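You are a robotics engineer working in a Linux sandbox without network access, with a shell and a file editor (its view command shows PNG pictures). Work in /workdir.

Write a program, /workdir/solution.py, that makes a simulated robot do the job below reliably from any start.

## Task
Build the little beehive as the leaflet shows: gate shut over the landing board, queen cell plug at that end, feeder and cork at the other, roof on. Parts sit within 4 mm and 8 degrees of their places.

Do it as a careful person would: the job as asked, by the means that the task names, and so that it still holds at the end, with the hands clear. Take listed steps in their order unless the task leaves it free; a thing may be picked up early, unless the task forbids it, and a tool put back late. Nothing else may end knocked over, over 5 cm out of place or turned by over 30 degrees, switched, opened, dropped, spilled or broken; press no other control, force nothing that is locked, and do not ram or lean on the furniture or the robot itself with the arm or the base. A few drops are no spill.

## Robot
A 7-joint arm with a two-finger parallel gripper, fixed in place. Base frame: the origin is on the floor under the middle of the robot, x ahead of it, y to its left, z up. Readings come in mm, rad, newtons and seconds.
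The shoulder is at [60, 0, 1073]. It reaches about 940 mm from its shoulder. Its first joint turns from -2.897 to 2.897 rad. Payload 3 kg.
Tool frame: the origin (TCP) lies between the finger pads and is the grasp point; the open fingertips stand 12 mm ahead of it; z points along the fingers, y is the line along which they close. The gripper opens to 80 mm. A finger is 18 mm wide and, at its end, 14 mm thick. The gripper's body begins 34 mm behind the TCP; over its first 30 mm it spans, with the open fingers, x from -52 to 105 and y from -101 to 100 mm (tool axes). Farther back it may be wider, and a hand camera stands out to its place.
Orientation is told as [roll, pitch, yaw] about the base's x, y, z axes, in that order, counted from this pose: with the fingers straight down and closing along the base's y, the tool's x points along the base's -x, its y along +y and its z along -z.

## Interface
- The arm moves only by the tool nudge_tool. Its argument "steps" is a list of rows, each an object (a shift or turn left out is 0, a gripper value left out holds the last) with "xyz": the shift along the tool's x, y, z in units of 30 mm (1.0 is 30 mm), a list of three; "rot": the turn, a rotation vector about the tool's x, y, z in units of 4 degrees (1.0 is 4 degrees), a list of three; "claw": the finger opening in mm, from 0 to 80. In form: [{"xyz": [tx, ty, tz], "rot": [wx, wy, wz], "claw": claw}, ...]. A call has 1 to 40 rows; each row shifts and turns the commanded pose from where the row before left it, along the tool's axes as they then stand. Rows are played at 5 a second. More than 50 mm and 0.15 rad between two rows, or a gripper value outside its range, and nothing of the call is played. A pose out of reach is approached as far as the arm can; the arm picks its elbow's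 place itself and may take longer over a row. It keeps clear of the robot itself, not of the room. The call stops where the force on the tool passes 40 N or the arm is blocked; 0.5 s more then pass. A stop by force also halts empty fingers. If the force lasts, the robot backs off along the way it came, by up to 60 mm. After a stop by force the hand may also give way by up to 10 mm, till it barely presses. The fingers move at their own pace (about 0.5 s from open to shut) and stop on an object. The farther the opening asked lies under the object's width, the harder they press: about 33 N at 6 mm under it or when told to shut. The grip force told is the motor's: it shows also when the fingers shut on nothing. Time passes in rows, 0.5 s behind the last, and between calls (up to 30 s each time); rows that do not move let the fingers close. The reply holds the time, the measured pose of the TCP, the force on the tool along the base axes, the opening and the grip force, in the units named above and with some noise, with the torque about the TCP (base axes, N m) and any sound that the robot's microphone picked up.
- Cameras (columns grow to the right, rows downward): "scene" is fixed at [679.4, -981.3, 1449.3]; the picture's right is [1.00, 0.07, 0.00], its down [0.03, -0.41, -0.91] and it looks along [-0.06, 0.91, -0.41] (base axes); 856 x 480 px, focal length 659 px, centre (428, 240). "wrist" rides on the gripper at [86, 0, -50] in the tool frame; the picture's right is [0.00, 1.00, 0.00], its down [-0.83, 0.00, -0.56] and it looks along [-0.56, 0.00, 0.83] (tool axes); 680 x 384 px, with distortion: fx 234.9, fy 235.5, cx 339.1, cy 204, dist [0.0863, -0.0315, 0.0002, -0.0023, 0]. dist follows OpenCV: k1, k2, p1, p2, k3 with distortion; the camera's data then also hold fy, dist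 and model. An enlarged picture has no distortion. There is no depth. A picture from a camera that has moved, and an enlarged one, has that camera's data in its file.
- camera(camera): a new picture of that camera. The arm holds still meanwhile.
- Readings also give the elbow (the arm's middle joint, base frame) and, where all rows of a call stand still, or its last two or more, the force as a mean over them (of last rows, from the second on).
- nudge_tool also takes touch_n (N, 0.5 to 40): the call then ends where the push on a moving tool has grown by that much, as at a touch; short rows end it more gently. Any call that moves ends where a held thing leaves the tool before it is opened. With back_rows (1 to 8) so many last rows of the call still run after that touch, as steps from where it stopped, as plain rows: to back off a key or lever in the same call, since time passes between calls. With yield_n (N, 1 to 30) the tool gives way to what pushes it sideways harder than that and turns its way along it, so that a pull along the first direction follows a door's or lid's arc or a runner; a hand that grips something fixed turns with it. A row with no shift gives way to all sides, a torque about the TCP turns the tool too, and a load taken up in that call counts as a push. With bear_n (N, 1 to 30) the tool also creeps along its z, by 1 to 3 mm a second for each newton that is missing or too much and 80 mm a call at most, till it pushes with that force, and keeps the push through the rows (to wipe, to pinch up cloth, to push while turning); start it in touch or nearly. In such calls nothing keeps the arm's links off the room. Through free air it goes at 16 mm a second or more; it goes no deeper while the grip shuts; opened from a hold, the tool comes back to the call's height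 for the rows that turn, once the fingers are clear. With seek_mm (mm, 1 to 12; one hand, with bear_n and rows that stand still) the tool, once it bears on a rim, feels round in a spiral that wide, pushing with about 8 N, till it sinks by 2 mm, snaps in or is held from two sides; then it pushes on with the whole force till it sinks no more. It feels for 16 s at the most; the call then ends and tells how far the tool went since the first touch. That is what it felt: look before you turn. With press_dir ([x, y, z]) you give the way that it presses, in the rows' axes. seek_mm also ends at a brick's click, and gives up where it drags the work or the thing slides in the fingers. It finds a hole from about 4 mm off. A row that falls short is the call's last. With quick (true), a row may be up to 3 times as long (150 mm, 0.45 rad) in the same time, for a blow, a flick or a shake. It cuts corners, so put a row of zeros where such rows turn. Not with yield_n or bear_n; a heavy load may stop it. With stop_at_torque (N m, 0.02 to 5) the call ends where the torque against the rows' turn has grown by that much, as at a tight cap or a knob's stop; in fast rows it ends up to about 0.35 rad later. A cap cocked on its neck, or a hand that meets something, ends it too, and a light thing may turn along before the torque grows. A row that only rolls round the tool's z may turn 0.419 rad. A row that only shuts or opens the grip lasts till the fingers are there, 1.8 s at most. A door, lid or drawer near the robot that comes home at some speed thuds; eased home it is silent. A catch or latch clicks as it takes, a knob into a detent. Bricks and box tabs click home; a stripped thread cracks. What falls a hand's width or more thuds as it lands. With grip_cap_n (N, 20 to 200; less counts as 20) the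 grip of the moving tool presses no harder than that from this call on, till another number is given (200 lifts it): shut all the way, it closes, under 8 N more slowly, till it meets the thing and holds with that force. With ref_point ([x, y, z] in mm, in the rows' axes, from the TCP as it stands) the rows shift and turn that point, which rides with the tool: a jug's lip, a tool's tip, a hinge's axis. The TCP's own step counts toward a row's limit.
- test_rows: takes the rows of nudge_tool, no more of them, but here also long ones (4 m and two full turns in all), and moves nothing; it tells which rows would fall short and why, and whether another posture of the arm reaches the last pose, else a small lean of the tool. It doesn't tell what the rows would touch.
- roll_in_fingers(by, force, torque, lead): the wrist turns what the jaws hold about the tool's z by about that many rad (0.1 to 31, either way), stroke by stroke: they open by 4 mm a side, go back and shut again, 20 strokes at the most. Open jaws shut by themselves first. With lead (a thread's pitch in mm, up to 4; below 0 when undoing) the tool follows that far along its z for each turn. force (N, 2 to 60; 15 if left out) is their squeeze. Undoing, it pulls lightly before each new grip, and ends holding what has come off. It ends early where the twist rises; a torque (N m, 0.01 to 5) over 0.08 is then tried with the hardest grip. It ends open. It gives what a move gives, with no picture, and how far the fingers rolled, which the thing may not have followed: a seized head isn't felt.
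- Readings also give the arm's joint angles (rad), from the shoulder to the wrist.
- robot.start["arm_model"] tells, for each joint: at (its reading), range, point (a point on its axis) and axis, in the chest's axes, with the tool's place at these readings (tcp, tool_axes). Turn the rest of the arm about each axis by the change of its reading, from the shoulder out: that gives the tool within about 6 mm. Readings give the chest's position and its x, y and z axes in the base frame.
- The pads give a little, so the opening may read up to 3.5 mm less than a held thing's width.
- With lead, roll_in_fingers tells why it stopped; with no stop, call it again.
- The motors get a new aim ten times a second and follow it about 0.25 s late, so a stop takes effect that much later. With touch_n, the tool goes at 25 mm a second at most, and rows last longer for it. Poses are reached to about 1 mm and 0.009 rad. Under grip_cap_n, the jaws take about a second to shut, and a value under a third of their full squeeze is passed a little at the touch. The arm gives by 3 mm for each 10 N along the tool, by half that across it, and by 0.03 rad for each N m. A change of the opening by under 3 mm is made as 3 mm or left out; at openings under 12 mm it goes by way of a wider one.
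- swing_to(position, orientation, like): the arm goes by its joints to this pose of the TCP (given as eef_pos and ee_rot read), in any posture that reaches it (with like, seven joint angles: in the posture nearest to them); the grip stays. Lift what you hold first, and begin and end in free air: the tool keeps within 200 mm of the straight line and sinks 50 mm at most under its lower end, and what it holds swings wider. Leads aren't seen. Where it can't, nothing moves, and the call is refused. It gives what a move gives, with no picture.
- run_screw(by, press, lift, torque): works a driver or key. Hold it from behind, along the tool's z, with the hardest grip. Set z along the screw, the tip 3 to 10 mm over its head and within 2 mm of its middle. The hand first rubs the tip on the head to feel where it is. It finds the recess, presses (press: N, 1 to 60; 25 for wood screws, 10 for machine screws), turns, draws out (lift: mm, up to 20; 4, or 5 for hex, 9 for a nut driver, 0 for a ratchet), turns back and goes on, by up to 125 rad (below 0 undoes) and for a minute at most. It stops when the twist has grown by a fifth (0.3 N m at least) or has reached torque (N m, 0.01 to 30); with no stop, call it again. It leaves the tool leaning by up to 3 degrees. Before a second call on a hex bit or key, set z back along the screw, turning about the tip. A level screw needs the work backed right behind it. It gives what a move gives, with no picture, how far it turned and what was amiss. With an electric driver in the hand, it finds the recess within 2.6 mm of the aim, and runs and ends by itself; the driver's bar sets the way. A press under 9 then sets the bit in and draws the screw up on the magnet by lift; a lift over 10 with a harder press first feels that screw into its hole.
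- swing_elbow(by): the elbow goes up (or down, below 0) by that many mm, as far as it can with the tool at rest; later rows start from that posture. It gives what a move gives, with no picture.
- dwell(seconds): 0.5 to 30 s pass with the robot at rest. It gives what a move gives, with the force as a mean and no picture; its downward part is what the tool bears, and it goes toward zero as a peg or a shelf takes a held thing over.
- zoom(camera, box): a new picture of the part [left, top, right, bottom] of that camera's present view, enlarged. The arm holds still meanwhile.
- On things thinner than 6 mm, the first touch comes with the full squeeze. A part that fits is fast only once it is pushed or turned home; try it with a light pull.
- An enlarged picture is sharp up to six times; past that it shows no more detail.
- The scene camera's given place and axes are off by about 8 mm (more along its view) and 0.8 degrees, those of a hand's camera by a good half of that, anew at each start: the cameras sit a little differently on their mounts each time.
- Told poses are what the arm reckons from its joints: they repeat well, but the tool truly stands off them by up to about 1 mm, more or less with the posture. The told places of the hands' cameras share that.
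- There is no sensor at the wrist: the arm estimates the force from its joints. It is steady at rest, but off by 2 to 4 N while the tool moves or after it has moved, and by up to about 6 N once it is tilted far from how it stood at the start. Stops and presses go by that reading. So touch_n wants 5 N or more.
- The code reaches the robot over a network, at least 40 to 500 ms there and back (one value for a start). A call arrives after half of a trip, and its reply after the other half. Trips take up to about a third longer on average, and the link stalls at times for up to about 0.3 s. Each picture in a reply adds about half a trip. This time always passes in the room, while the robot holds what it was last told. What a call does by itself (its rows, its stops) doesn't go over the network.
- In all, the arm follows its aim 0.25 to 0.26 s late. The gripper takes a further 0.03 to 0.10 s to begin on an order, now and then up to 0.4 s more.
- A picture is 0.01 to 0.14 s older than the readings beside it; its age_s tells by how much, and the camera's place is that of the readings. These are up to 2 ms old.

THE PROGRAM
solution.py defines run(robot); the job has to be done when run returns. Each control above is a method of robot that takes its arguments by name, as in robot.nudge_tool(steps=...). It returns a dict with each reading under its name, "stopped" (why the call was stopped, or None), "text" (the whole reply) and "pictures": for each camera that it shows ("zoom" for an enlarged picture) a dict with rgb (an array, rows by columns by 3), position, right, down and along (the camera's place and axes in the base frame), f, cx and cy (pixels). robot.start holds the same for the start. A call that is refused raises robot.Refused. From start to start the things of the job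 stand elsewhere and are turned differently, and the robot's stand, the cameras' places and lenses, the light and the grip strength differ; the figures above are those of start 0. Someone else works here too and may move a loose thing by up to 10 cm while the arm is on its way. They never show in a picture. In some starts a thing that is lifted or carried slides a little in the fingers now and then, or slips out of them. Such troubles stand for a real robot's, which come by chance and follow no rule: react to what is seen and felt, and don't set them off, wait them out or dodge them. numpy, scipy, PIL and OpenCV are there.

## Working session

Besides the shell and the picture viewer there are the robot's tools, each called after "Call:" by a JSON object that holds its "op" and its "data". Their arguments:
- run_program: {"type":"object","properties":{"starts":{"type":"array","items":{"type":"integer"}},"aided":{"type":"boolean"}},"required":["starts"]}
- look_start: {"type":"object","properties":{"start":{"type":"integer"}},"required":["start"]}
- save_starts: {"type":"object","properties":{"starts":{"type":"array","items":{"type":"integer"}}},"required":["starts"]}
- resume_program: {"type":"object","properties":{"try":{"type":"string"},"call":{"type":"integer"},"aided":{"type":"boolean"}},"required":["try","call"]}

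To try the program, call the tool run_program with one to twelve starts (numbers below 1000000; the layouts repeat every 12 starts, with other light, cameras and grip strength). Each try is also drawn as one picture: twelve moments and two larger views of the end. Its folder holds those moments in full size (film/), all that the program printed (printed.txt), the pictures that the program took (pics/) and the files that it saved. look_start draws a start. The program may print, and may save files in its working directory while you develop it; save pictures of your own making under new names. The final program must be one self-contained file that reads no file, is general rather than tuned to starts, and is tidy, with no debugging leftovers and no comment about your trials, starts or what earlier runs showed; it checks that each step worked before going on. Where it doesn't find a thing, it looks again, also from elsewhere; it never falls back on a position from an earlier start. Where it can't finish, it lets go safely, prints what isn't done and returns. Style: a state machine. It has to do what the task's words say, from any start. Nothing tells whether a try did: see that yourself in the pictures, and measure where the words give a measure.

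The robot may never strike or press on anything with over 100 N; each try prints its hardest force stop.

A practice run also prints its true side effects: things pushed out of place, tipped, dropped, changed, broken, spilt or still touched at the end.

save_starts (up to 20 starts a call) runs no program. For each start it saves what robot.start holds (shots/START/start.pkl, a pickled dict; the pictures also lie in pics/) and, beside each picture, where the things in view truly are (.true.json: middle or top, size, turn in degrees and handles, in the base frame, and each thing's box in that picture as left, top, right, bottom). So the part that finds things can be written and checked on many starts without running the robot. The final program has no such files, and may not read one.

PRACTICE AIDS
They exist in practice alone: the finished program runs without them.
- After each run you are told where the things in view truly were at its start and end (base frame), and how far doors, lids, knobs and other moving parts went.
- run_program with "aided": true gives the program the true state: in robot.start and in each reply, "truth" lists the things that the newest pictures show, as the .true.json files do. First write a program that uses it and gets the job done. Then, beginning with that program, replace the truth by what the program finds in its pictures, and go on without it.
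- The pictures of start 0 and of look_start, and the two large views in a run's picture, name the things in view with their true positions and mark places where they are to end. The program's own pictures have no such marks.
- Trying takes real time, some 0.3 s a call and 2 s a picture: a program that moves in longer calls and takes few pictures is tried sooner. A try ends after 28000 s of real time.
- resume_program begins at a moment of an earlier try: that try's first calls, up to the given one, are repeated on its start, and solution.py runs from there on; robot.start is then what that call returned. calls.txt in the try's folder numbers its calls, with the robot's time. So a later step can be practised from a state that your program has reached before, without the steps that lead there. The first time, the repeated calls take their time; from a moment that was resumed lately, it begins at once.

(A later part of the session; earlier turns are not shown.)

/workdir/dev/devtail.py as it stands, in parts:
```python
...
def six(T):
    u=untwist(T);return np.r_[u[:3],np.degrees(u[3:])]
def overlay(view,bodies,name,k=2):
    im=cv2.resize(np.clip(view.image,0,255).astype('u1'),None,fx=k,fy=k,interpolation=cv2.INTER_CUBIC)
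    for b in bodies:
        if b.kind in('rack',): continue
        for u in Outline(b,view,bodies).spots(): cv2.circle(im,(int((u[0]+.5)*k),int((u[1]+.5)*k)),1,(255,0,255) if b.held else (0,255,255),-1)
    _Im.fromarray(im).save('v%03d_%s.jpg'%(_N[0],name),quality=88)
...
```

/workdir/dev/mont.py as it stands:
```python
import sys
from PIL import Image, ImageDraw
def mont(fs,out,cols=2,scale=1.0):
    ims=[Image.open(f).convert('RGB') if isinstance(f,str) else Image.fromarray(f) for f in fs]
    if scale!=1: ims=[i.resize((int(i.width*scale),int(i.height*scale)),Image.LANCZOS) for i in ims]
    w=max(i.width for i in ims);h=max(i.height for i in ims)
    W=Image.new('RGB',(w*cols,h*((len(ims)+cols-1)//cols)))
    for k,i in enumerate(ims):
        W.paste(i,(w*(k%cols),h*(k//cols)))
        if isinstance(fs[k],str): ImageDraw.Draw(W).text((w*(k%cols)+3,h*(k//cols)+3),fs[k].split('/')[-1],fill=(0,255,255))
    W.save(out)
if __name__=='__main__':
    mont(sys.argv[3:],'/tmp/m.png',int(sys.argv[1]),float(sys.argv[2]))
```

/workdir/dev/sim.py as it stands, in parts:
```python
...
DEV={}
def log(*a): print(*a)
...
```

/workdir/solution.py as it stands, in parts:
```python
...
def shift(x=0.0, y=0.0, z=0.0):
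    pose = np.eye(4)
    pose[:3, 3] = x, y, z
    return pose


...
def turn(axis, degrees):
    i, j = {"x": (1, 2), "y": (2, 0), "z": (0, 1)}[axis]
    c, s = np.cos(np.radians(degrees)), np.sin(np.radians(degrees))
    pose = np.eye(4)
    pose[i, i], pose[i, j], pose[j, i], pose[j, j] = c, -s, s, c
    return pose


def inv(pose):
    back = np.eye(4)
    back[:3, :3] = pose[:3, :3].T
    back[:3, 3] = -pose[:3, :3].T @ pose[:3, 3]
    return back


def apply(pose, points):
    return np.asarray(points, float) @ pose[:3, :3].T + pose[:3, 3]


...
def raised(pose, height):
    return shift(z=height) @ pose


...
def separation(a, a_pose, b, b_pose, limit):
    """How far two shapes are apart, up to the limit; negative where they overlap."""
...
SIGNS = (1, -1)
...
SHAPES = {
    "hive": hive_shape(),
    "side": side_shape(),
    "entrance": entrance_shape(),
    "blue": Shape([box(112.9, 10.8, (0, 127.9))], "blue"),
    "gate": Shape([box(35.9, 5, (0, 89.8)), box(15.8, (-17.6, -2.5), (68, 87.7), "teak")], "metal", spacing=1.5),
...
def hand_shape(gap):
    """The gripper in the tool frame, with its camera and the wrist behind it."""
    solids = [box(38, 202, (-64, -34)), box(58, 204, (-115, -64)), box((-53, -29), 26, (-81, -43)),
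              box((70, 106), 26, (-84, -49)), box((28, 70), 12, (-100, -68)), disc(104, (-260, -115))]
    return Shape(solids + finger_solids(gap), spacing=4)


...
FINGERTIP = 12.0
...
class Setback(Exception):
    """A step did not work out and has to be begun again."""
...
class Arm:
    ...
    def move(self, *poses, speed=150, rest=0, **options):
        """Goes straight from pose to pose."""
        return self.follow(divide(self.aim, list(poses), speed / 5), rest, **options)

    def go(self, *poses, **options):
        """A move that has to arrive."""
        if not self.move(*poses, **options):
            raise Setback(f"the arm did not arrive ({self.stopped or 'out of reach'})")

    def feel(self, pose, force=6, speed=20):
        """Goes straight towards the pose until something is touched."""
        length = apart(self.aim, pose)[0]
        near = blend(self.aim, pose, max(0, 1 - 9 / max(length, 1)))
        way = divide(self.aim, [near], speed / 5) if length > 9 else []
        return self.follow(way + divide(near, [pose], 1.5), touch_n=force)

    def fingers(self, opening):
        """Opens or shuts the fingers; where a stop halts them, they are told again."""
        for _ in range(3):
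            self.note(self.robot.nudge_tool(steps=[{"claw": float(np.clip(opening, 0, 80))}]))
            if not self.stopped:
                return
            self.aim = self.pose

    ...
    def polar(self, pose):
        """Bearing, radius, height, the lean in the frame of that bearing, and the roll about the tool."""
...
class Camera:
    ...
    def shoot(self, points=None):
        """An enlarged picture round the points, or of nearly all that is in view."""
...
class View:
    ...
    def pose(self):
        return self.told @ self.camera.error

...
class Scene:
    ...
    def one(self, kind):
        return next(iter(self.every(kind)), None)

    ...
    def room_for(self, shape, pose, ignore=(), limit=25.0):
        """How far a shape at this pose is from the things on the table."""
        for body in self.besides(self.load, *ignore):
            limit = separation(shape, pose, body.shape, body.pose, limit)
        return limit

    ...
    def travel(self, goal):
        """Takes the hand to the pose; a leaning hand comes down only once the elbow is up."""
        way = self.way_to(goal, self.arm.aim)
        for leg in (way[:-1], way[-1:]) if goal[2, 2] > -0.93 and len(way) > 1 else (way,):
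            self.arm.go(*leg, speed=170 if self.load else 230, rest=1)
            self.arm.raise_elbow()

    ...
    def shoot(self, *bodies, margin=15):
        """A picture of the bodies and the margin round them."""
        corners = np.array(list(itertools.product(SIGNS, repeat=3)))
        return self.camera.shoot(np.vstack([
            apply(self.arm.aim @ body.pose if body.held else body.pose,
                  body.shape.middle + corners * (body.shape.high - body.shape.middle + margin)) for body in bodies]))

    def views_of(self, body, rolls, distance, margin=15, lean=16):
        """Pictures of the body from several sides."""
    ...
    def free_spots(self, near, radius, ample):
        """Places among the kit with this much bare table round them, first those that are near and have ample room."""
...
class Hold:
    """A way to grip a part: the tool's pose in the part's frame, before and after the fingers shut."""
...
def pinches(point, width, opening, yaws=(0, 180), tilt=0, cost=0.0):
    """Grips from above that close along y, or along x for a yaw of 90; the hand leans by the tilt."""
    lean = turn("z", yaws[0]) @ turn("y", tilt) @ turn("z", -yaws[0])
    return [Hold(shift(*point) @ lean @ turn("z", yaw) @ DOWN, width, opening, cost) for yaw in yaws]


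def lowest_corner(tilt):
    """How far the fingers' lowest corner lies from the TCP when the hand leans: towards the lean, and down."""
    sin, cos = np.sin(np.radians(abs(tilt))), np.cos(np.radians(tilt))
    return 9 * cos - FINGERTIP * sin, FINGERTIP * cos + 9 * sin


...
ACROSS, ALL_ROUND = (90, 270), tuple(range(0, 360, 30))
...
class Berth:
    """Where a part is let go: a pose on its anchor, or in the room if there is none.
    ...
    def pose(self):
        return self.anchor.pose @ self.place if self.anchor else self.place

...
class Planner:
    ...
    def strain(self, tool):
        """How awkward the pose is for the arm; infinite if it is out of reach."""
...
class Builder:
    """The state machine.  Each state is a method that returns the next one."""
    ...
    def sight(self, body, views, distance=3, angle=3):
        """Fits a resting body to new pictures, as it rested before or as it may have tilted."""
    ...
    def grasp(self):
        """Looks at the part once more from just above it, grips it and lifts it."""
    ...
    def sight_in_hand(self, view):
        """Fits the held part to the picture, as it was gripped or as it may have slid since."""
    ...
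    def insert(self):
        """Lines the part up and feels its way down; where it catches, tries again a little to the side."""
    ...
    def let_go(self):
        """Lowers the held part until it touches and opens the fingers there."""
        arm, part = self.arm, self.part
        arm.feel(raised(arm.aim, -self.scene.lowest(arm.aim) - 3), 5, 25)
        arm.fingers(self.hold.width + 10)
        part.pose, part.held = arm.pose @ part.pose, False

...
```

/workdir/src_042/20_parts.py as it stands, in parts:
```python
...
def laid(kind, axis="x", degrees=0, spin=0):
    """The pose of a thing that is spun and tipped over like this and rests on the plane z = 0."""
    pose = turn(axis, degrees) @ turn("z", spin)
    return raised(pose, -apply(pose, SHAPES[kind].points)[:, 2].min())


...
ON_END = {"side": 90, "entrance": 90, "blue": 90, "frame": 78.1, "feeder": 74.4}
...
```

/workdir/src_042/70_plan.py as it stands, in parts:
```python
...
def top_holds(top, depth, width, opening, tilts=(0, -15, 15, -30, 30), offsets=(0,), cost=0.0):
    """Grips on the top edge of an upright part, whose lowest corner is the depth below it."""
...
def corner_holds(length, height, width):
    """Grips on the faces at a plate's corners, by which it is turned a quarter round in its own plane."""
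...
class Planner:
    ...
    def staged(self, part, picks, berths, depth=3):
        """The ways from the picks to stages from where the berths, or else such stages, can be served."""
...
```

```bash
cd /workdir
cat > dev/topple.py <<'E'
# dev: stand the wall on the rack (or the table) and knock it over, then let the normal recovery run
_carry=Builder.carry
def carry(self):
    if self.step.name not in DROPS: return _carry(self)
    DROPS.remove(self.step.name)
    sc,arm,part=self.scene,self.arm,self.part
    rack=sc.one('wall rack').pose
    for _ in range(400):
        if DEV.get('table'):
            spots=[s for s in sc.free_spots(sc.middle,40,120) if 450<np.hypot(*(s-arm.shoulder)[:2])<740]
            foot=shift(*spots[RNG.integers(len(spots))])@turn('z',RNG.uniform(0,360))
        else:
            way=RNG.choice(DEV.get('ways',(1,1,-1)))
            y=RNG.uniform(*{('side',1):(84,100),('side',-1):(152,180),('entrance',1):(30,50),('entrance',-1):(165,205),('blue',1):(15,50),('blue',-1):(150,200)}[part.kind,way])
            foot=rack@shift(RNG.uniform(-15,15),y,18)@turn('z',RNG.uniform(-20,20)+(0 if way>0 else 180))
        place=foot@turn('z',RNG.choice((0,180)))
        tool=place@inv(part.pose);fallen=foot@shift(0,6,15)@turn('x',-90)
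        if self.planner.strain(tool)<9 and sc.room_for(part.shape,fallen,[part])>2 and all(sc.room_for(hand_shape(40),p,[part])>4 for p in (tool,shift(*foot[:3,1]*30)@tool)): break
    else: log('NO PLACE');return _carry(self)
    sc.travel(raised(tool,25));arm.feel(raised(tool,-3),5,25);arm.fingers(40)
    arm.move(shift(*foot[:3,1]*32)@arm.aim,speed=40);arm.move(raised(arm.aim,90));arm.fingers(0)
    log('TOPPLED',self.step.name,six(inv(rack)@foot))
    part.pose=inv(arm.pose)@tool@part.pose
    raise Setback('injected')
Builder.carry=carry
_run=run
def run(robot):
    global DROPS,RNG
    RNG=np.random.default_rng(int(robot.start['pictures']['wrist']['rgb'].sum())+DEV.get('seed',0))
    DROPS={str(RNG.choice(n.split('|'))) for n in DEV['drops']};log(DROPS)
    _run(robot)
E
cat > dev/x_notch.py <<'E'
def notch_holds(leans,skew=22,poke=3.0):
    holds=[]
    width=(43.55+poke*np.sin(np.radians(skew)))/np.cos(np.radians(skew))
    for side,face,lean in itertools.product(SIGNS,(0,180),leans):
        reach=9*np.cos(np.radians(lean))+FINGERTIP*np.sin(np.radians(lean))
        lying=turn('z',face)@shift(20.9*side,0,99.8)@turn('x',90)@turn('z',-skew*side)
        holds+=[Hold(lying@h.pose,width,width+10,8) for h in pinches((side*width/2,reach-poke,lowest_corner(lean)[1]-3.9),width,width,ACROSS,lean)]
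    return holds
_plan=Builder.plan
LE=[0,22,30]
def plan(self):
    if self.part.pose[2,2]>0.9: return _plan(self)
    if not LE: return None
    sc,arm,part=self.scene,self.arm,self.part
    lean=LE.pop(0)
    self.sight(part,sc.views_of(part,None,200,35))
    picks=self.planner.picks(part,notch_holds([lean]))
    log('PICKS',lean,len(picks))
    if not picks: return self.plan
    self.hold=picks[0][0];self.berth=Berth(None,part.pose,(30,))
    log('tool',six(inv(part.pose)@part.pose@self.hold.pose),arm.polar(part.pose@self.hold.pose))
    self.grasp()
    low=raised(arm.aim,-35)
    for h in (70,125):
        arm.go(raised(low,h),speed=40,rest=3);self.sight_in_hand(sc.shoot(part,margin=90));log('AT',h,arm.gap,arm.squeeze)
        overlay(sc.shoot(part,margin=120),sc.bodies,'hang%d'%lean)
    arm.robot.camera(camera='scene')
    arm.feel(low,5,25);self.let_go();arm.move(raised(arm.aim,60));part.lost=True
    return self.recover
Builder.plan=plan
E
./mk "dict(steps=1,drops=['first side wall'],table=1)"; cat dev/topple.py dev/x_notch.py >> solution.py; python3 - <<'E'
import sys; sys.path.insert(0,'/workdir/dev'); exec(open('/workdir/dev/sim.py').read()); exec(open('/workdir/dev/x_notch.py').read())
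for h in notch_holds([0,22,30])[:6]:
    print(six(h.pose).round(1),h.pose[:3,2].round(2),[round(separation(hand_shape(round(g)),h.pose,SHAPES['side'],np.eye(4),5),2) for g in (h.width,h.opening)],apply(h.pose,hand_shape(50).points)[:,1].max().round(1))
E
```

```text
2714 solution.py
[ 45.5  -8.1  96.3 -57.4  85.2  85.2] [0. 1. 0.] [np.float64(-0.09), np.float64(1.42)] 3.9
[ 45.5  -8.1  96.3 -78.3 -52.8 -52.8] [-0.  1. -0.] [np.float64(-0.09), np.float64(1.12)] 3.9
[ 46.9 -10.6  99.9 -77.  100.2  77. ] [-0.14  0.93 -0.35] [np.float64(0.23), np.float64(1.92)] 3.9
[ 46.9 -10.6  99.9 -90.2 -69.3 -38.3] [-0.14  0.93 -0.35] [np.float64(0.26), np.float64(1.12)] 3.9
[ 47.3 -11.  100.8 -84.1 105.4  73.1] [-0.19  0.87 -0.46] [np.float64(0.37), np.float64(1.8)] 3.9
[ 47.3 -11.  100.8 -94.1 -75.1 -32.4] [-0.19  0.87 -0.46] [np.float64(0.31), np.float64(1.12)] 3.9
```

Call:
{"op": "run_program", "data": {"starts": [1,14,21]}}

```text
start 1: the program ran to its end; ended at 224 s after 111 calls; force stops 0; side effects: none; picture: runs/045_start1/film.png
truly, at the start (base frame, mm): hive floor middle [546.0, 502.0, 816.0], turned 133.0 degrees; notched side wall middle [315.0, 513.0, 790.0], turned -45.0 degrees; notched side wall middle [364.0, 562.0, 790.0], turned -45.0 degrees; blue end wall middle [414.0, 612.0, 804.0], turned -45.0 degrees; entrance wall middle [251.0, 449.0, 804.0], turned -45.0 degrees; wax frame middle [141.0, 587.0, 782.0], turned -45.0 degrees; wax frame middle [187.0, 633.0, 782.0], turned -45.0 degrees; wax frame middle [233.0, 679.0, 782.0], turned -45.0 degrees; red feeder middle [361.0, 796.0, 782.0], turned 46.0 degrees; entrance gate middle [422.0, 303.0, 745.0], turned 102.0 degrees; cover board middle [604.0, 321.0, 748.0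], turned 12.0 degrees; cover board middle [713.0, 121.0, 748.0], turned -25.0 degrees; queen cell plug middle [504.0, 255.0, 750.0], turned -117.0 degrees; cork stopper middle [626.0, 74.0, 773.0], turned -45.0 degrees; hive roof middle [890.0, 319.0, 766.0], turned -120.0 degrees
truly, at the end (base frame, mm): hive floor middle [546.0, 503.0, 816.0], turned 133.0 degrees; notched side wall middle [291.0, 315.0, 745.0], turned -61.0 degrees; notched side wall middle [491.0, 541.0, 814.0], turned 43.0 degrees; blue end wall middle [414.0, 612.0, 804.0], turned -45.0 degrees; entrance wall middle [251.0, 449.0, 804.0], turned -45.0 degrees; wax frame middle [141.0, 587.0, 782.0], turned -45.0 degrees; wax frame middle [187.0, 633.0, 782.0], turned -45.0 degrees; wax frame middle [233.0, 679.0, 782.0], turned -45.0 degrees; red feeder middle [361.0, 796.0, 782.0], turned 46.0 degrees; entrance gate middle [422.0, 303.0, 745.0], turned 102.0 degrees; cover board middle [604.0, 321.0, 748.0], turned 12.0 degrees; cover board middle [713.0, 121.0, 748.0], turned -25.0 degrees; queen cell plug middle [504.0, 255.0, 750.0], turned -117.0 degrees; cork stopper middle [626.0, 74.0, 773.0], turned -45.0 degrees; hive roof middle [890.0, 319.0, 766.0], turned -120.0 degrees; leaflet middle [716.0, 677.0, 873.0], turned -41.0 degrees
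Setback: injected
Setback: the first side wall slipped out of the fingers
The hive is built.

start 14: the program ran to its end; ended at 212 s after 102 calls; force stops 0; side effects: none; picture: runs/045_start14/film.png
truly, at the start (base frame, mm): hive floor middle [491.0, 392.0, 816.0], turned 125.0 degrees; notched side wall middle [315.0, 513.0, 790.0], turned -45.0 degrees; notched side wall middle [364.0, 562.0, 790.0], turned -45.0 degrees; blue end wall middle [414.0, 612.0, 804.0], turned -45.0 degrees; entrance wall middle [251.0, 449.0, 804.0], turned -45.0 degrees; wax frame middle [141.0, 587.0, 782.0], turned -45.0 degrees; wax frame middle [187.0, 633.0, 782.0], turned -45.0 degrees; wax frame middle [233.0, 679.0, 782.0], turned -45.0 degrees; red feeder middle [367.0, 839.0, 782.0], turned 175.0 degrees; entrance gate middle [410.0, 208.0, 745.0], turned -123.0 degrees; cover board middle [629.0, 274.0, 748.0], turned -144.0 degrees; cover board middle [680.0, 106.0, 748.0], turned 138.0 degrees; queen cell plug middle [497.0, 175.0, 750.0], turned 105.0 degrees; cork stopper middle [626.0, 74.0, 773.0], turned -45.0 degrees; hive roof middle [836.0, 241.0, 766.0], turned 42.0 degrees
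truly, at the end (base frame, mm): hive floor middle [491.0, 392.0, 816.0], turned 125.0 degrees; notched side wall middle [320.0, 308.0, 745.0], turned -11.0 degrees; notched side wall middle [440.0, 438.0, 814.0], turned -145.0 degrees; blue end wall middle [414.0, 612.0, 804.0], turned -45.0 degrees; entrance wall middle [251.0, 449.0, 804.0], turned -45.0 degrees; wax frame middle [141.0, 587.0, 782.0], turned -45.0 degrees; wax frame middle [187.0, 633.0, 782.0], turned -45.0 degrees; wax frame middle [233.0, 679.0, 782.0], turned -45.0 degrees; red feeder middle [367.0, 839.0, 782.0], turned 175.0 degrees; entrance gate middle [410.0, 208.0, 745.0], turned -123.0 degrees; cover board middle [629.0, 274.0, 748.0], turned -144.0 degrees; cover board middle [680.0, 106.0, 748.0], turned 138.0 degrees; queen cell plug middle [497.0, 175.0, 750.0], turned 105.0 degrees; cork stopper middle [626.0, 74.0, 773.0], turned -45.0 degrees; hive roof middle [836.0, 241.0, 766.0], turned 42.0 degrees; leaflet middle [631.0, 637.0, 873.0], turned -55.0 degrees
Setback: injected
Setback: the first side wall slipped out of the fingers
The hive is built.

start 21: the program ran to its end; ended at 249 s after 109 calls; force stops 0; side effects: none; picture: runs/045_start21/film.png
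truly, at the start (base frame, mm): hive floor middle [586.0, -35.0, 816.0], turned -89.0 degrees; notched side wall middle [585.0, 140.0, 790.0], turned -90.0 degrees; notched side wall middle [655.0, 140.0, 790.0], turned -90.0 degrees; blue end wall middle [725.0, 140.0, 804.0], turned -90.0 degrees; entrance wall middle [495.0, 140.0, 804.0], turned -90.0 degrees; wax frame middle [515.0, 315.0, 782.0], turned -90.0 degrees; wax frame middle [580.0, 315.0, 782.0], turned -90.0 degrees; wax frame middle [645.0, 315.0, 782.0], turned -90.0 degrees; red feeder middle [878.0, 372.0, 782.0], turned -34.0 degrees; entrance gate middle [561.0, -196.0, 745.0], turned 130.0 degrees; cover board middle [665.0, -212.0, 748.0], turned 24.0 degrees; cover board middle [575.0, -397.0, 748.0], turned -95.0 degrees; queen cell plug middle [523.0, -280.0, 750.0], turned 121.0 degrees; cork stopper middle [495.0, -390.0, 773.0], turned -90.0 degrees; hive roof middle [758.0, -495.0, 766.0], turned 45.0 degrees
truly, at the end (base frame, mm): hive floor middle [586.0, -35.0, 816.0], turned -89.0 degrees; notched side wall middle [766.0, -100.0, 745.0], turned -14.0 degrees; notched side wall middle [601.0, -101.0, 814.0], turned 1.0 degrees; blue end wall middle [725.0, 140.0, 804.0], turned -90.0 degrees; entrance wall middle [495.0, 140.0, 804.0], turned -90.0 degrees; wax frame middle [515.0, 315.0, 782.0], turned -90.0 degrees; wax frame middle [580.0, 315.0, 782.0], turned -90.0 degrees; wax frame middle [645.0, 315.0, 782.0], turned -90.0 degrees; red feeder middle [878.0, 372.0, 782.0], turned -34.0 degrees; entrance gate middle [561.0, -196.0, 745.0], turned 130.0 degrees; cover board middle [665.0, -212.0, 748.0], turned 24.0 degrees; cover board middle [575.0, -397.0, 748.0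], turned -95.0 degrees; queen cell plug middle [523.0, -280.0, 750.0], turned 121.0 degrees; cork stopper middle [495.0, -390.0, 773.0], turned -90.0 degrees; hive roof middle [758.0, -495.0, 766.0], turned 45.0 degrees; leaflet middle [952.0, 63.0, 873.0], turned -80.0 degrees
Setback: injected
Setback: the first side wall slipped out of the fingers
The hive is built.
```

```bash
cd /workdir; for s in 1 14 21; do echo == $s; sed -n '/TOPPLED/,/slipped out/p' runs/045_start$s/log.txt | grep -v -E "elbow|refind" | cut -c1-190; done; ls runs/045_start*/v*hang* runs/045_start*/v*sight* | head -30
```

```text
== 1
[54 146s] TOPPLED first side wall [-134.88  234.71    0.14   -0.      0.02   -6.86]
[54 146s] SETBACK  injected
[54 146s] STATE recover first side wall
[54 146s] SETBACK  the first side wall slipped out of the fingers
== 14
[56 146s] TOPPLED first side wall [-113.26  234.55   -0.02    0.01    0.02   34.91]
[56 146s] SETBACK  injected
[56 146s] STATE recover first side wall
[56 146s] SETBACK  the first side wall slipped out of the fingers
== 21
[58 149s] TOPPLED first side wall [-185.46  -54.84    0.44    0.01    0.01   76.36]
[58 149s] SETBACK  injected
[58 149s] STATE recover first side wall
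[58 149s] SETBACK  the first side wall slipped out of the fingers
runs/045_start1/v043_sight_side.jpg
runs/045_start1/v080_sight_side.jpg
runs/045_start14/v045_sight_side.jpg
runs/045_start14/v080_sight_side.jpg
runs/045_start21/v047_sight_side.jpg
runs/045_start21/v085_sight_side.jpgls: cannot access 'runs/045_start*/v*hang*': No such file or directory
```

```bash
cd /workdir; ./mk "dict(steps=2,drops=['second side wall'],table=1)"; sed -i 's/450<np.hypot/520<np.hypot/' dev/topple.py; cat dev/topple.py dev/x_notch.py >> solution.py
```

```text
2714 solution.py
```

Call:
{"op": "run_program", "data": {"starts": [1,21]}}

```text
start 1: the program ran to its end; ended at 234 s after 122 calls; force stops 0; side effects: none; picture: runs/046_start1/film.png
truly, at the start (base frame, mm): hive floor middle [546.0, 502.0, 816.0], turned 133.0 degrees; notched side wall middle [315.0, 513.0, 790.0], turned -45.0 degrees; notched side wall middle [364.0, 562.0, 790.0], turned -45.0 degrees; blue end wall middle [414.0, 612.0, 804.0], turned -45.0 degrees; entrance wall middle [251.0, 449.0, 804.0], turned -45.0 degrees; wax frame middle [141.0, 587.0, 782.0], turned -45.0 degrees; wax frame middle [187.0, 633.0, 782.0], turned -45.0 degrees; wax frame middle [233.0, 679.0, 782.0], turned -45.0 degrees; red feeder middle [361.0, 796.0, 782.0], turned 46.0 degrees; entrance gate middle [422.0, 303.0, 745.0], turned 102.0 degrees; cover board middle [604.0, 321.0, 748.0], turned 12.0 degrees; cover board middle [713.0, 121.0, 748.0], turned -25.0 degrees; queen cell plug middle [504.0, 255.0, 750.0], turned -117.0 degrees; cork stopper middle [626.0, 74.0, 773.0], turned -45.0 degrees; hive roof middle [890.0, 319.0, 766.0], turned -120.0 degrees
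truly, at the end (base frame, mm): hive floor middle [546.0, 503.0, 816.0], turned 133.0 degrees; notched side wall middle [490.0, 541.0, 814.0], turned -137.0 degrees; notched side wall middle [701.0, 229.0, 745.0], turned 149.0 degrees; blue end wall middle [414.0, 612.0, 804.0], turned -45.0 degrees; entrance wall middle [251.0, 449.0, 804.0], turned -45.0 degrees; wax frame middle [141.0, 587.0, 782.0], turned -45.0 degrees; wax frame middle [187.0, 633.0, 782.0], turned -45.0 degrees; wax frame middle [233.0, 679.0, 782.0], turned -45.0 degrees; red feeder middle [361.0, 796.0, 782.0], turned 46.0 degrees; entrance gate middle [422.0, 303.0, 745.0], turned 102.0 degrees; cover board middle [604.0, 322.0, 748.0], turned 12.0 degrees; cover board middle [713.0, 121.0, 748.0], turned -25.0 degrees; queen cell plug middle [504.0, 255.0, 750.0], turned -117.0 degrees; cork stopper middle [626.0, 74.0, 773.0], turned -45.0 degrees; hive roof middle [890.0, 319.0, 766.0], turned -120.0 degrees; leaflet middle [716.0, 677.0, 873.0], turned -41.0 degrees
Setback: injected
Setback: the second side wall slipped out of the fingers

start 21: the program ran to its end; ended at 370 s after 184 calls; force stops 0; side effects: none; picture: runs/046_start21/film.png
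truly, at the start (base frame, mm): hive floor middle [586.0, -35.0, 816.0], turned -89.0 degrees; notched side wall middle [585.0, 140.0, 790.0], turned -90.0 degrees; notched side wall middle [655.0, 140.0, 790.0], turned -90.0 degrees; blue end wall middle [725.0, 140.0, 804.0], turned -90.0 degrees; entrance wall middle [495.0, 140.0, 804.0], turned -90.0 degrees; wax frame middle [515.0, 315.0, 782.0], turned -90.0 degrees; wax frame middle [580.0, 315.0, 782.0], turned -90.0 degrees; wax frame middle [645.0, 315.0, 782.0], turned -90.0 degrees; red feeder middle [878.0, 372.0, 782.0], turned -34.0 degrees; entrance gate middle [561.0, -196.0, 745.0], turned 130.0 degrees; cover board middle [665.0, -212.0, 748.0], turned 24.0 degrees; cover board middle [575.0, -397.0, 748.0], turned -95.0 degrees; queen cell plug middle [523.0, -280.0, 750.0], turned 121.0 degrees; cork stopper middle [495.0, -390.0, 773.0], turned -90.0 degrees; hive roof middle [758.0, -495.0, 766.0], turned 45.0 degrees
truly, at the end (base frame, mm): hive floor middle [586.0, -35.0, 816.0], turned -89.0 degrees; notched side wall middle [601.0, -101.0, 814.0], turned -179.0 degrees; notched side wall middle [764.0, -98.0, 745.0], turned -8.0 degrees; blue end wall middle [725.0, 140.0, 804.0], turned -90.0 degrees; entrance wall middle [495.0, 140.0, 804.0], turned -90.0 degrees; wax frame middle [515.0, 315.0, 782.0], turned -90.0 degrees; wax frame middle [580.0, 315.0, 782.0], turned -90.0 degrees; wax frame middle [645.0, 315.0, 782.0], turned -90.0 degrees; red feeder middle [878.0, 372.0, 782.0], turned -34.0 degrees; entrance gate middle [561.0, -196.0, 745.0], turned 130.0 degrees; cover board middle [665.0, -212.0, 748.0], turned 24.0 degrees; cover board middle [575.0, -397.0,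 748.0], turned -95.0 degrees; queen cell plug middle [523.0, -280.0, 750.0], turned 121.0 degrees; cork stopper middle [495.0, -390.0, 773.0], turned -90.0 degrees; hive roof middle [758.0, -495.0, 766.0], turned 45.0 degrees; leaflet middle [952.0, 63.0, 873.0], turned -80.0 degrees
Setback: the arm did not arrive (stopped in row 4: the held thing left the tool; the commanded pose is now the measured one)
Setback: the first side wall slipped out of the fingers
Setback: injected
Setback: the second side wall slipped out of the fingers
```

```bash
cd /workdir; for s in 1 21; do echo == $s; sed -n '/TOPPLED/,$p' runs/046_start$s/log.txt | grep -v -E "elbow|refind|STATE" | cut -c1-170 | head -50; done; ls runs/046_start*/v*hang*
```

```text
== 1
[85 181s] TOPPLED second side wall [-460.61   23.38    0.32    0.      0.01   19.27]
[85 181s] SETBACK  injected
[85 181s] SETBACK  the second side wall slipped out of the fingers
[107 219s]   refound side [700. 232. 745.] up [ 0. -1. -0.]
[112 226s]   sight side 1.38 [-0.18 -0.19  0.25 -0.06  0.   -0.09]
[112 226s] PICKS 0 0
[117 230s]   sight side 1.36 [ 0.24  0.52  0.02 -0.16 -0.04  0.19]
[117 230s] PICKS 22 0
[122 234s]   sight side 1.35 [-0.01  0.83 -0.05  0.02  0.   -0.04]
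[122 234s] PICKS 30 0
== 21
[114 202s] TOPPLED second side wall [-185.48  -54.82    0.21    0.01    0.01   76.33]
[114 202s] SETBACK  injected
[114 202s] SETBACK  the second side wall slipped out of the fingers
[136 242s]   refound side [767. -99. 745.] up [ 0. -1.  0.]
[141 249s]   sight side 1.36 [-0.3  -0.4  -0.55 -0.04  0.06 -0.11]
[141 249s] PICKS 0 2
[141 249s] tool [-45.48  -8.1   96.34 -57.43 -85.15 -85.15] [-11.81 756.29 754.19  -0.     0.   110.2 ]
[144 252s]   sight side 1.29 [-0.11  0.5   0.23 -0.   -0.05  0.08]
[147 255s]   gap 44.7 squeeze 37.9
[149 257s]   SLID
[149 257s]   in hand 0.74 [-1.07 -1.16 -0.4   0.11  0.71 -3.9 ]
[151 260s]   in hand 0.82 [-0.97 -1.25 -0.46  0.52 -0.63 -3.98]
[151 260s] AT 70 44.7 37.6
[154 264s]   in hand 0.83 [-2.06 -1.28  0.14  0.08 -0.3  -4.52]
[154 264s] AT 125 44.7 37.6
[158 273s]   stop: stopped in row 2: the force on the tool changed by as much as was asked; the commanded pose now lies on the row's line, as far along as the tool got [-
[158 273s]   off [-11.81 756.53 751.34  -0.01  -0.   110.6 ] [-0.88 -0.93 -2.97  0.11 -0.09  0.02] [42. 68. 99.] [-0.24  1.11  0.05  1.15 -0.06  0.88 -1.9 ]
[174 295s]   refound side [763. -98. 746.] up [ 0. -1.  0.]
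[179 303s]   sight side 1.35 [-0.22 -0.24 -0.09  0.18  0.01  0.16]
[179 303s] PICKS 22 0
[184 307s]   sight side 1.38 [ 0.12  0.19 -0.1  -0.23 -0.03  0.04]
[184 307s] PICKS 30 0
runs/046_start21/v152_hang0.jpg
runs/046_start21/v155_hang0.jpg
```

```bash
cd /workdir; python3 dev/mont.py 2 0.6 runs/046_start21/v144_sight_side.jpg runs/046_start21/v155_hang0.jpg runs/046_start1/v112_sight_side.jpg runs/046_start21/v179_sight_side.jpg
```

```text
(no output)
```

View /tmp/m.png

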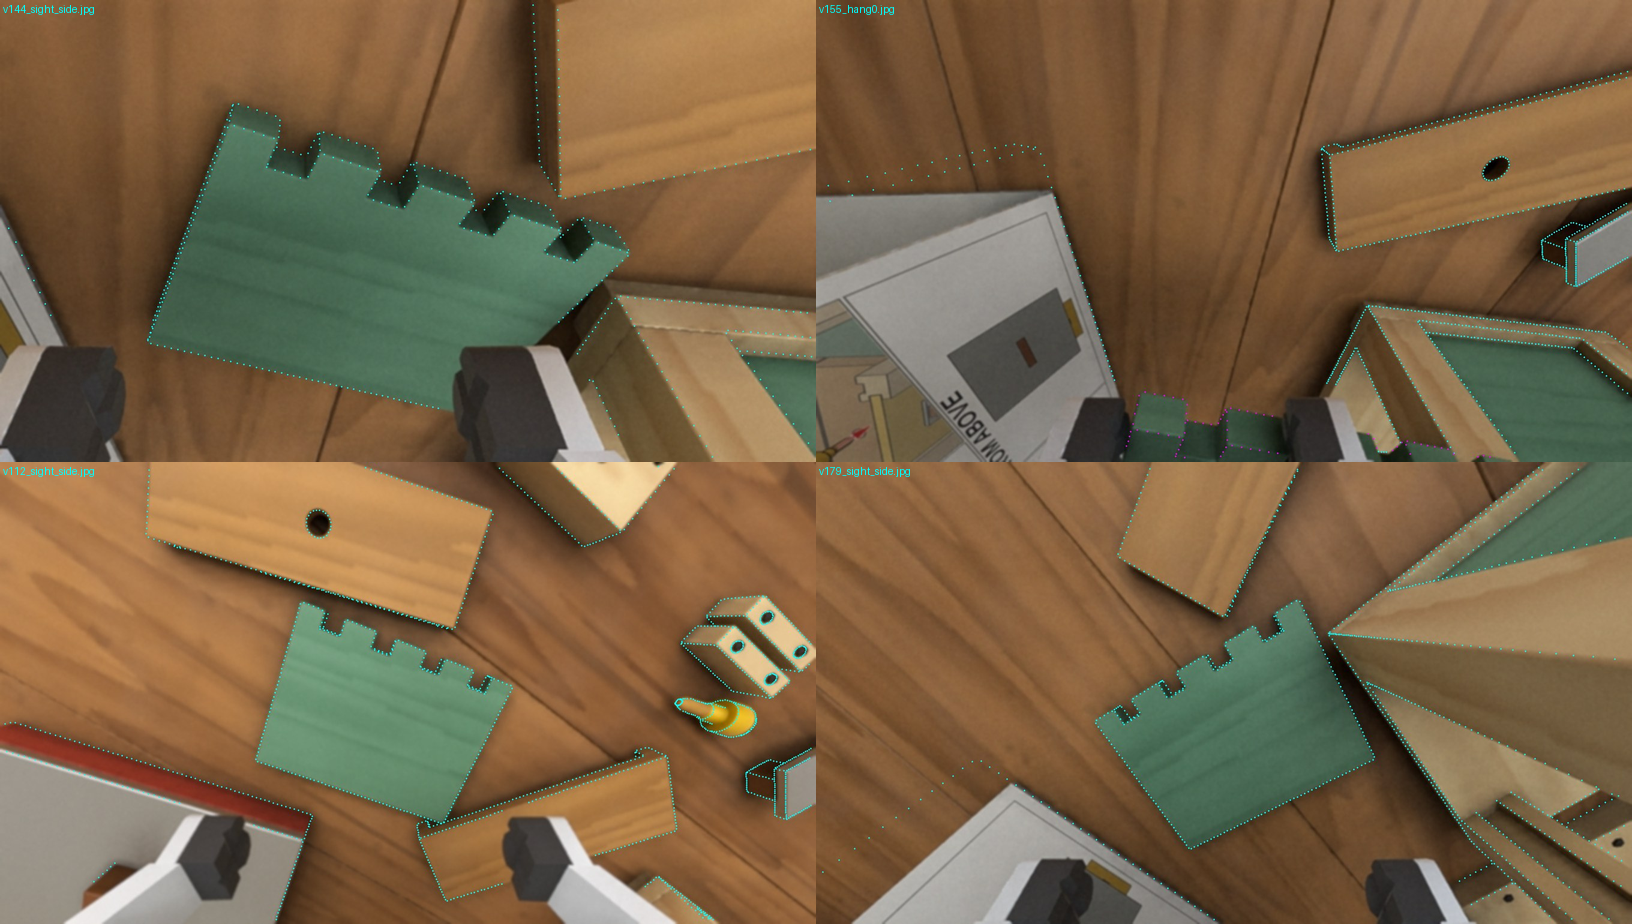

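```bash
cd /workdir; python3 - <<'E'
import sys; sys.path.insert(0,'/workdir/dev'); from ed import sub
sub('70_','''def gate_holds():''','''def lying_holds(spot, width, leans, reach):
    """Grips that close along x on a lying wall, whose edge is at the spot's x axis; the fingers reach past that edge."""
    holds = []
    for lean in leans:
        sin, cos = np.sin(np.radians(lean)), np.cos(np.radians(lean))
        foremost = 9 * cos + FINGERTIP * sin - max(0, 18 * sin - 9.3) * cos / max(sin, 0.1)
        holds += pinches((0, foremost - reach, lowest_corner(lean)[1] - 3.9), width, width + 10, ACROSS, lean, 8)
    return [dataclasses.replace(hold, pose=spot @ hold.pose, approach=None) for hold in holds]


def notch_holds():
    """Grips between a side wall's end and a notch, which a finger's corner enters aslant."""
    return [hold for face, side in itertools.product((0, 180), SIGNS) for hold in lying_holds(
        turn("z", face) @ shift(20.9 * side, 0, 99.8) @ turn("x", 90) @ turn("z", -22 * side) @ shift(24.1 * side),
        48.2, (0, 18, 34, 40), 3)]


def doorway_holds():
    """Grips between the entrance wall's end and its doorway, and across its rails."""
    holds = [hold for face, side in itertools.product((0, 180), SIGNS) for hold in lying_holds(
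        turn("z", face) @ shift(34.7 * side) @ turn("y", 180) @ turn("x", 90), 43.5, (0, 18, 35, 45, 55), 11)]
    return holds + lying_holds(shift(0, -10.8, 55.7) @ turn("x", 90), 52, (0, 18, 35, 45, 55), 20)


def gate_holds():''')
sub('70_','''    "side": top_holds(99.8, 14, 11, 30) + top_holds(99.8, 10, 11, 30, (0,), cost=4) + corner_holds(129, 99.8, 11),
    "entrance": top_holds(127.9, 28, 11, 30) + corner_holds(113, 127.9, 11),''','''    "side": (top_holds(99.8, 14, 11, 30) + top_holds(99.8, 10, 11, 30, (0,), cost=4) + corner_holds(129, 99.8, 11)
             + notch_holds()),
    "entrance": top_holds(127.9, 28, 11, 30) + corner_holds(113, 127.9, 11) + doorway_holds(),''')
sub('70_','''            stances += [laid(part.kind, "y", ON_END[part.kind] * side) for side in SIGNS]
''','''            stances += [laid(part.kind, "y", ON_END[part.kind] * side) for side in SIGNS]
            stances += [laid(part.kind, "y", 180)] * (part.kind == "entrance" and pose[2, 2] > -0.9)
''')
sub('70_','def staged(self, part, picks, berths, depth=3):','def staged(self, part, picks, berths, depth=4):')
E
ls dev/L2 | head -14; cat dev/dry.py | head -50; grep -n "def free_spots" -A22 src/60_scene.py
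```

```text
ck1000.pkl
ck1001.pkl
ck1002.pkl
ck1003.pkl
ck1004.pkl
ck1005.pkl
ck1006.pkl
ck1007.pkl
ck1008.pkl
ck1009.pkl
ck1010.pkl
ck1011.pkl
exec(open('/workdir/dev/sim.py').read())
b=offline(sys.argv[1])
for st in STEPS:
    if st.name in b.built: continue
    loose=[x for x in b.scene.every(st.kind) if x not in b.built.values()]
    if not loose: print(st.name,'MISSING');break
    b.step=st;b.part=min(loose,key=b.effort)
    for it in range(8):
        B=b.berths();t0=time.time();r=b.planner.route(b.part,B)
        if not r:
            d=b.planner.pull(b.part,B)
            if not d: print(st.name,'NO DRAG',b.part.middle);break
            print(st.name,'%.1fs drag'%(time.time()-t0),d[0].kind,d[2].round(),b.arm.polar(d[1]).round(1));d[0].pose=shift(*d[2]*.8)@d[0].pose;continue
        h,be=r;t=be.pose@h.pose
        if st.kind not in('side','blue','entrance','frame') or h.cost: print(st.name,'%.1fs'%(time.time()-t0),be.anchor and be.anchor.kind,'hold',HOLDS[st.kind].index(h),'cost %.1f %.1f'%(b.planner.pick_cost(b.part,b.part.pose,h),b.planner.place_cost(b.part,be,h)),b.arm.polar(b.part.pose@h.approach).round(1)[[1,3,4,5]],b.arm.polar(t).round(1)[[1,3,4,5]])
        if st.kind in('gate','plug','cork'):
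            sc=b.scene;tool=raised(b.part.pose@h.pose,35);b.part.pose=inv(h.pose);b.part.held=True;b.arm.gap=h.width;t0=time.time()
            goal=b.arm.within_reach(sc.lifted(be.over(be.stops[0])@h.pose,CRUISE-6),4) if be.anchor else be.over(be.stops[0])@h.pose
            way=sc.way_to(goal,tool);ps=[tool]+divide(tool,way,20)
            print('   way %.1fs'%(time.time()-t0),' '.join('%d/%d'%(sc.depth_in_kit(apply(p@b.part.pose,b.part.shape.middle)),sc.lowest(p)) for p in ps[::3]+ps[-1:]));b.part.held=False;b.arm.gap=80
        b.part.pose=be.pose@be.sway
        if be.anchor and be.anchor.kind!='stand': break
    a,p=b.seat(st);b.part.pose=a.pose@p;b.built[st.name]=b.part;b.hive.riders.append(b.part)
335:    def free_spots(self, near, radius, ample):
336-        """Places among the kit with this much bare table round them, first those that are near and have ample room."""
337-        grid = np.array([(*near[:2] + step, self.table + 5) for step in
338-                         np.mgrid[-420:421:20, -420:421:20].reshape(2, -1).T])
339-        depth = np.array([self.depth_in_kit(spot) for spot in grid])
340-        grid, depth = grid[depth > 0], np.minimum(depth[depth > 0], 50)
341-        room = np.full(len(grid), 999.0)
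342-        for body in self.besides(self.load):
343-            footprint = apply(body.pose, body.shape.cloud[::4])[:, :2]
344-            room = np.minimum(room, np.linalg.norm(grid[:, None, :2] - footprint, axis=2).min(1))
345-        spots = []
346-        for k in np.argsort(np.linalg.norm(grid - near, axis=1) - 3 * np.minimum(room, ample) - 2 * depth):
347-            if room[k] > radius and all(np.linalg.norm(grid[k] - spot) > 35 for spot in spots):
348-                spots.append(grid[k] - 5 * UP)
349-        return spots
350-
351-    def touch_table(self):
352-        """The table's true height, felt with the fingertips on the hive's nearest post."""
353-        hive = self.one("hive")
354-        tops = apply(hive.pose, [(69 * a, 77 * b, POST_TOP + FINGERTIP) for a in SIGNS for b in SIGNS])
355-        top = min(tops, key=lambda point: np.linalg.norm(point - self.arm.shoulder))
356-        pose = shift(*top) @ turn("z", heading(top - self.arm.shoulder)) @ DOWN
357-        self.arm.fingers(0)
```

```bash
cd /workdir; ls; diff -r src src_042; wc -l src/*
```

```text
__pycache__
dev
dryall
final_034.py
final_037.py
final_043.py
inj
lg
lgs
mk
mkfinal
pics
runs
shots
solution.py
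src
src_023
src_024
src_029
src_031
src_032
src_033
src_034
src_037
src_038
src_040
src_041
src_042
start0
diff -r src/70_plan.py src_042/70_plan.py
79,102d78
< def lying_holds(spot, width, leans, reach):
<     """Grips that close along x on a lying wall, whose edge is at the spot's x axis; the fingers reach past that edge."""
<     holds = []
<     for lean in leans:
<         sin, cos = np.sin(np.radians(lean)), np.cos(np.radians(lean))
<         foremost = 9 * cos + FINGERTIP * sin - max(0, 18 * sin - 9.3) * cos / max(sin, 0.1)
<         holds += pinches((0, foremost - reach, lowest_corner(lean)[1] - 3.9), width, width + 10, ACROSS, lean, 8)
<     return [dataclasses.replace(hold, pose=spot @ hold.pose, approach=None) for hold in holds]
< 
< 
< def notch_holds():
<     """Grips between a side wall's end and a notch, which a finger's corner enters aslant."""
<     return [hold for face, side in itertools.product((0, 180), SIGNS) for hold in lying_holds(
<         turn("z", face) @ shift(20.9 * side, 0, 99.8) @ turn("x", 90) @ turn("z", -22 * side) @ shift(24.1 * side),
<         48.2, (0, 18, 34, 40), 3)]
< 
< 
< def doorway_holds():
<     """Grips between the entrance wall's end and its doorway, and across its rails."""
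<     holds = [hold for face, side in itertools.product((0, 180), SIGNS) for hold in lying_holds(
<         turn("z", face) @ shift(34.7 * side) @ turn("y", 180) @ turn("x", 90), 43.5, (0, 18, 35, 45, 55), 11)]
<     return holds + lying_holds(shift(0, -10.8, 55.7) @ turn("x", 90), 52, (0, 18, 35, 45, 55), 20)
< 
< 
169,171c145,146
<     "side": (top_holds(99.8, 14, 11, 30) + top_holds(99.8, 10, 11, 30, (0,), cost=4) + corner_holds(129, 99.8, 11)
<              + notch_holds()),
<     "entrance": top_holds(127.9, 28, 11, 30) + corner_holds(113, 127.9, 11) + doorway_holds(),
---
>     "side": top_holds(99.8, 14, 11, 30) + top_holds(99.8, 10, 11, 30, (0,), cost=4) + corner_holds(129, 99.8, 11),
>     "entrance": top_holds(127.9, 28, 11, 30) + corner_holds(113, 127.9, 11),
305d279
<             stances += [laid(part.kind, "y", 180)] * (part.kind == "entrance" and pose[2, 2] > -0.9)
325c299
<     def staged(self, part, picks, berths, depth=4):
---
>     def staged(self, part, picks, berths, depth=3):
   228 src/10_geometry.py
   140 src/20_parts.py
   182 src/30_arm.py
   297 src/40_vision.py
   310 src/50_search.py
   409 src/60_scene.py
   536 src/70_plan.py
   586 src/80_build.py
  2688 total
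```

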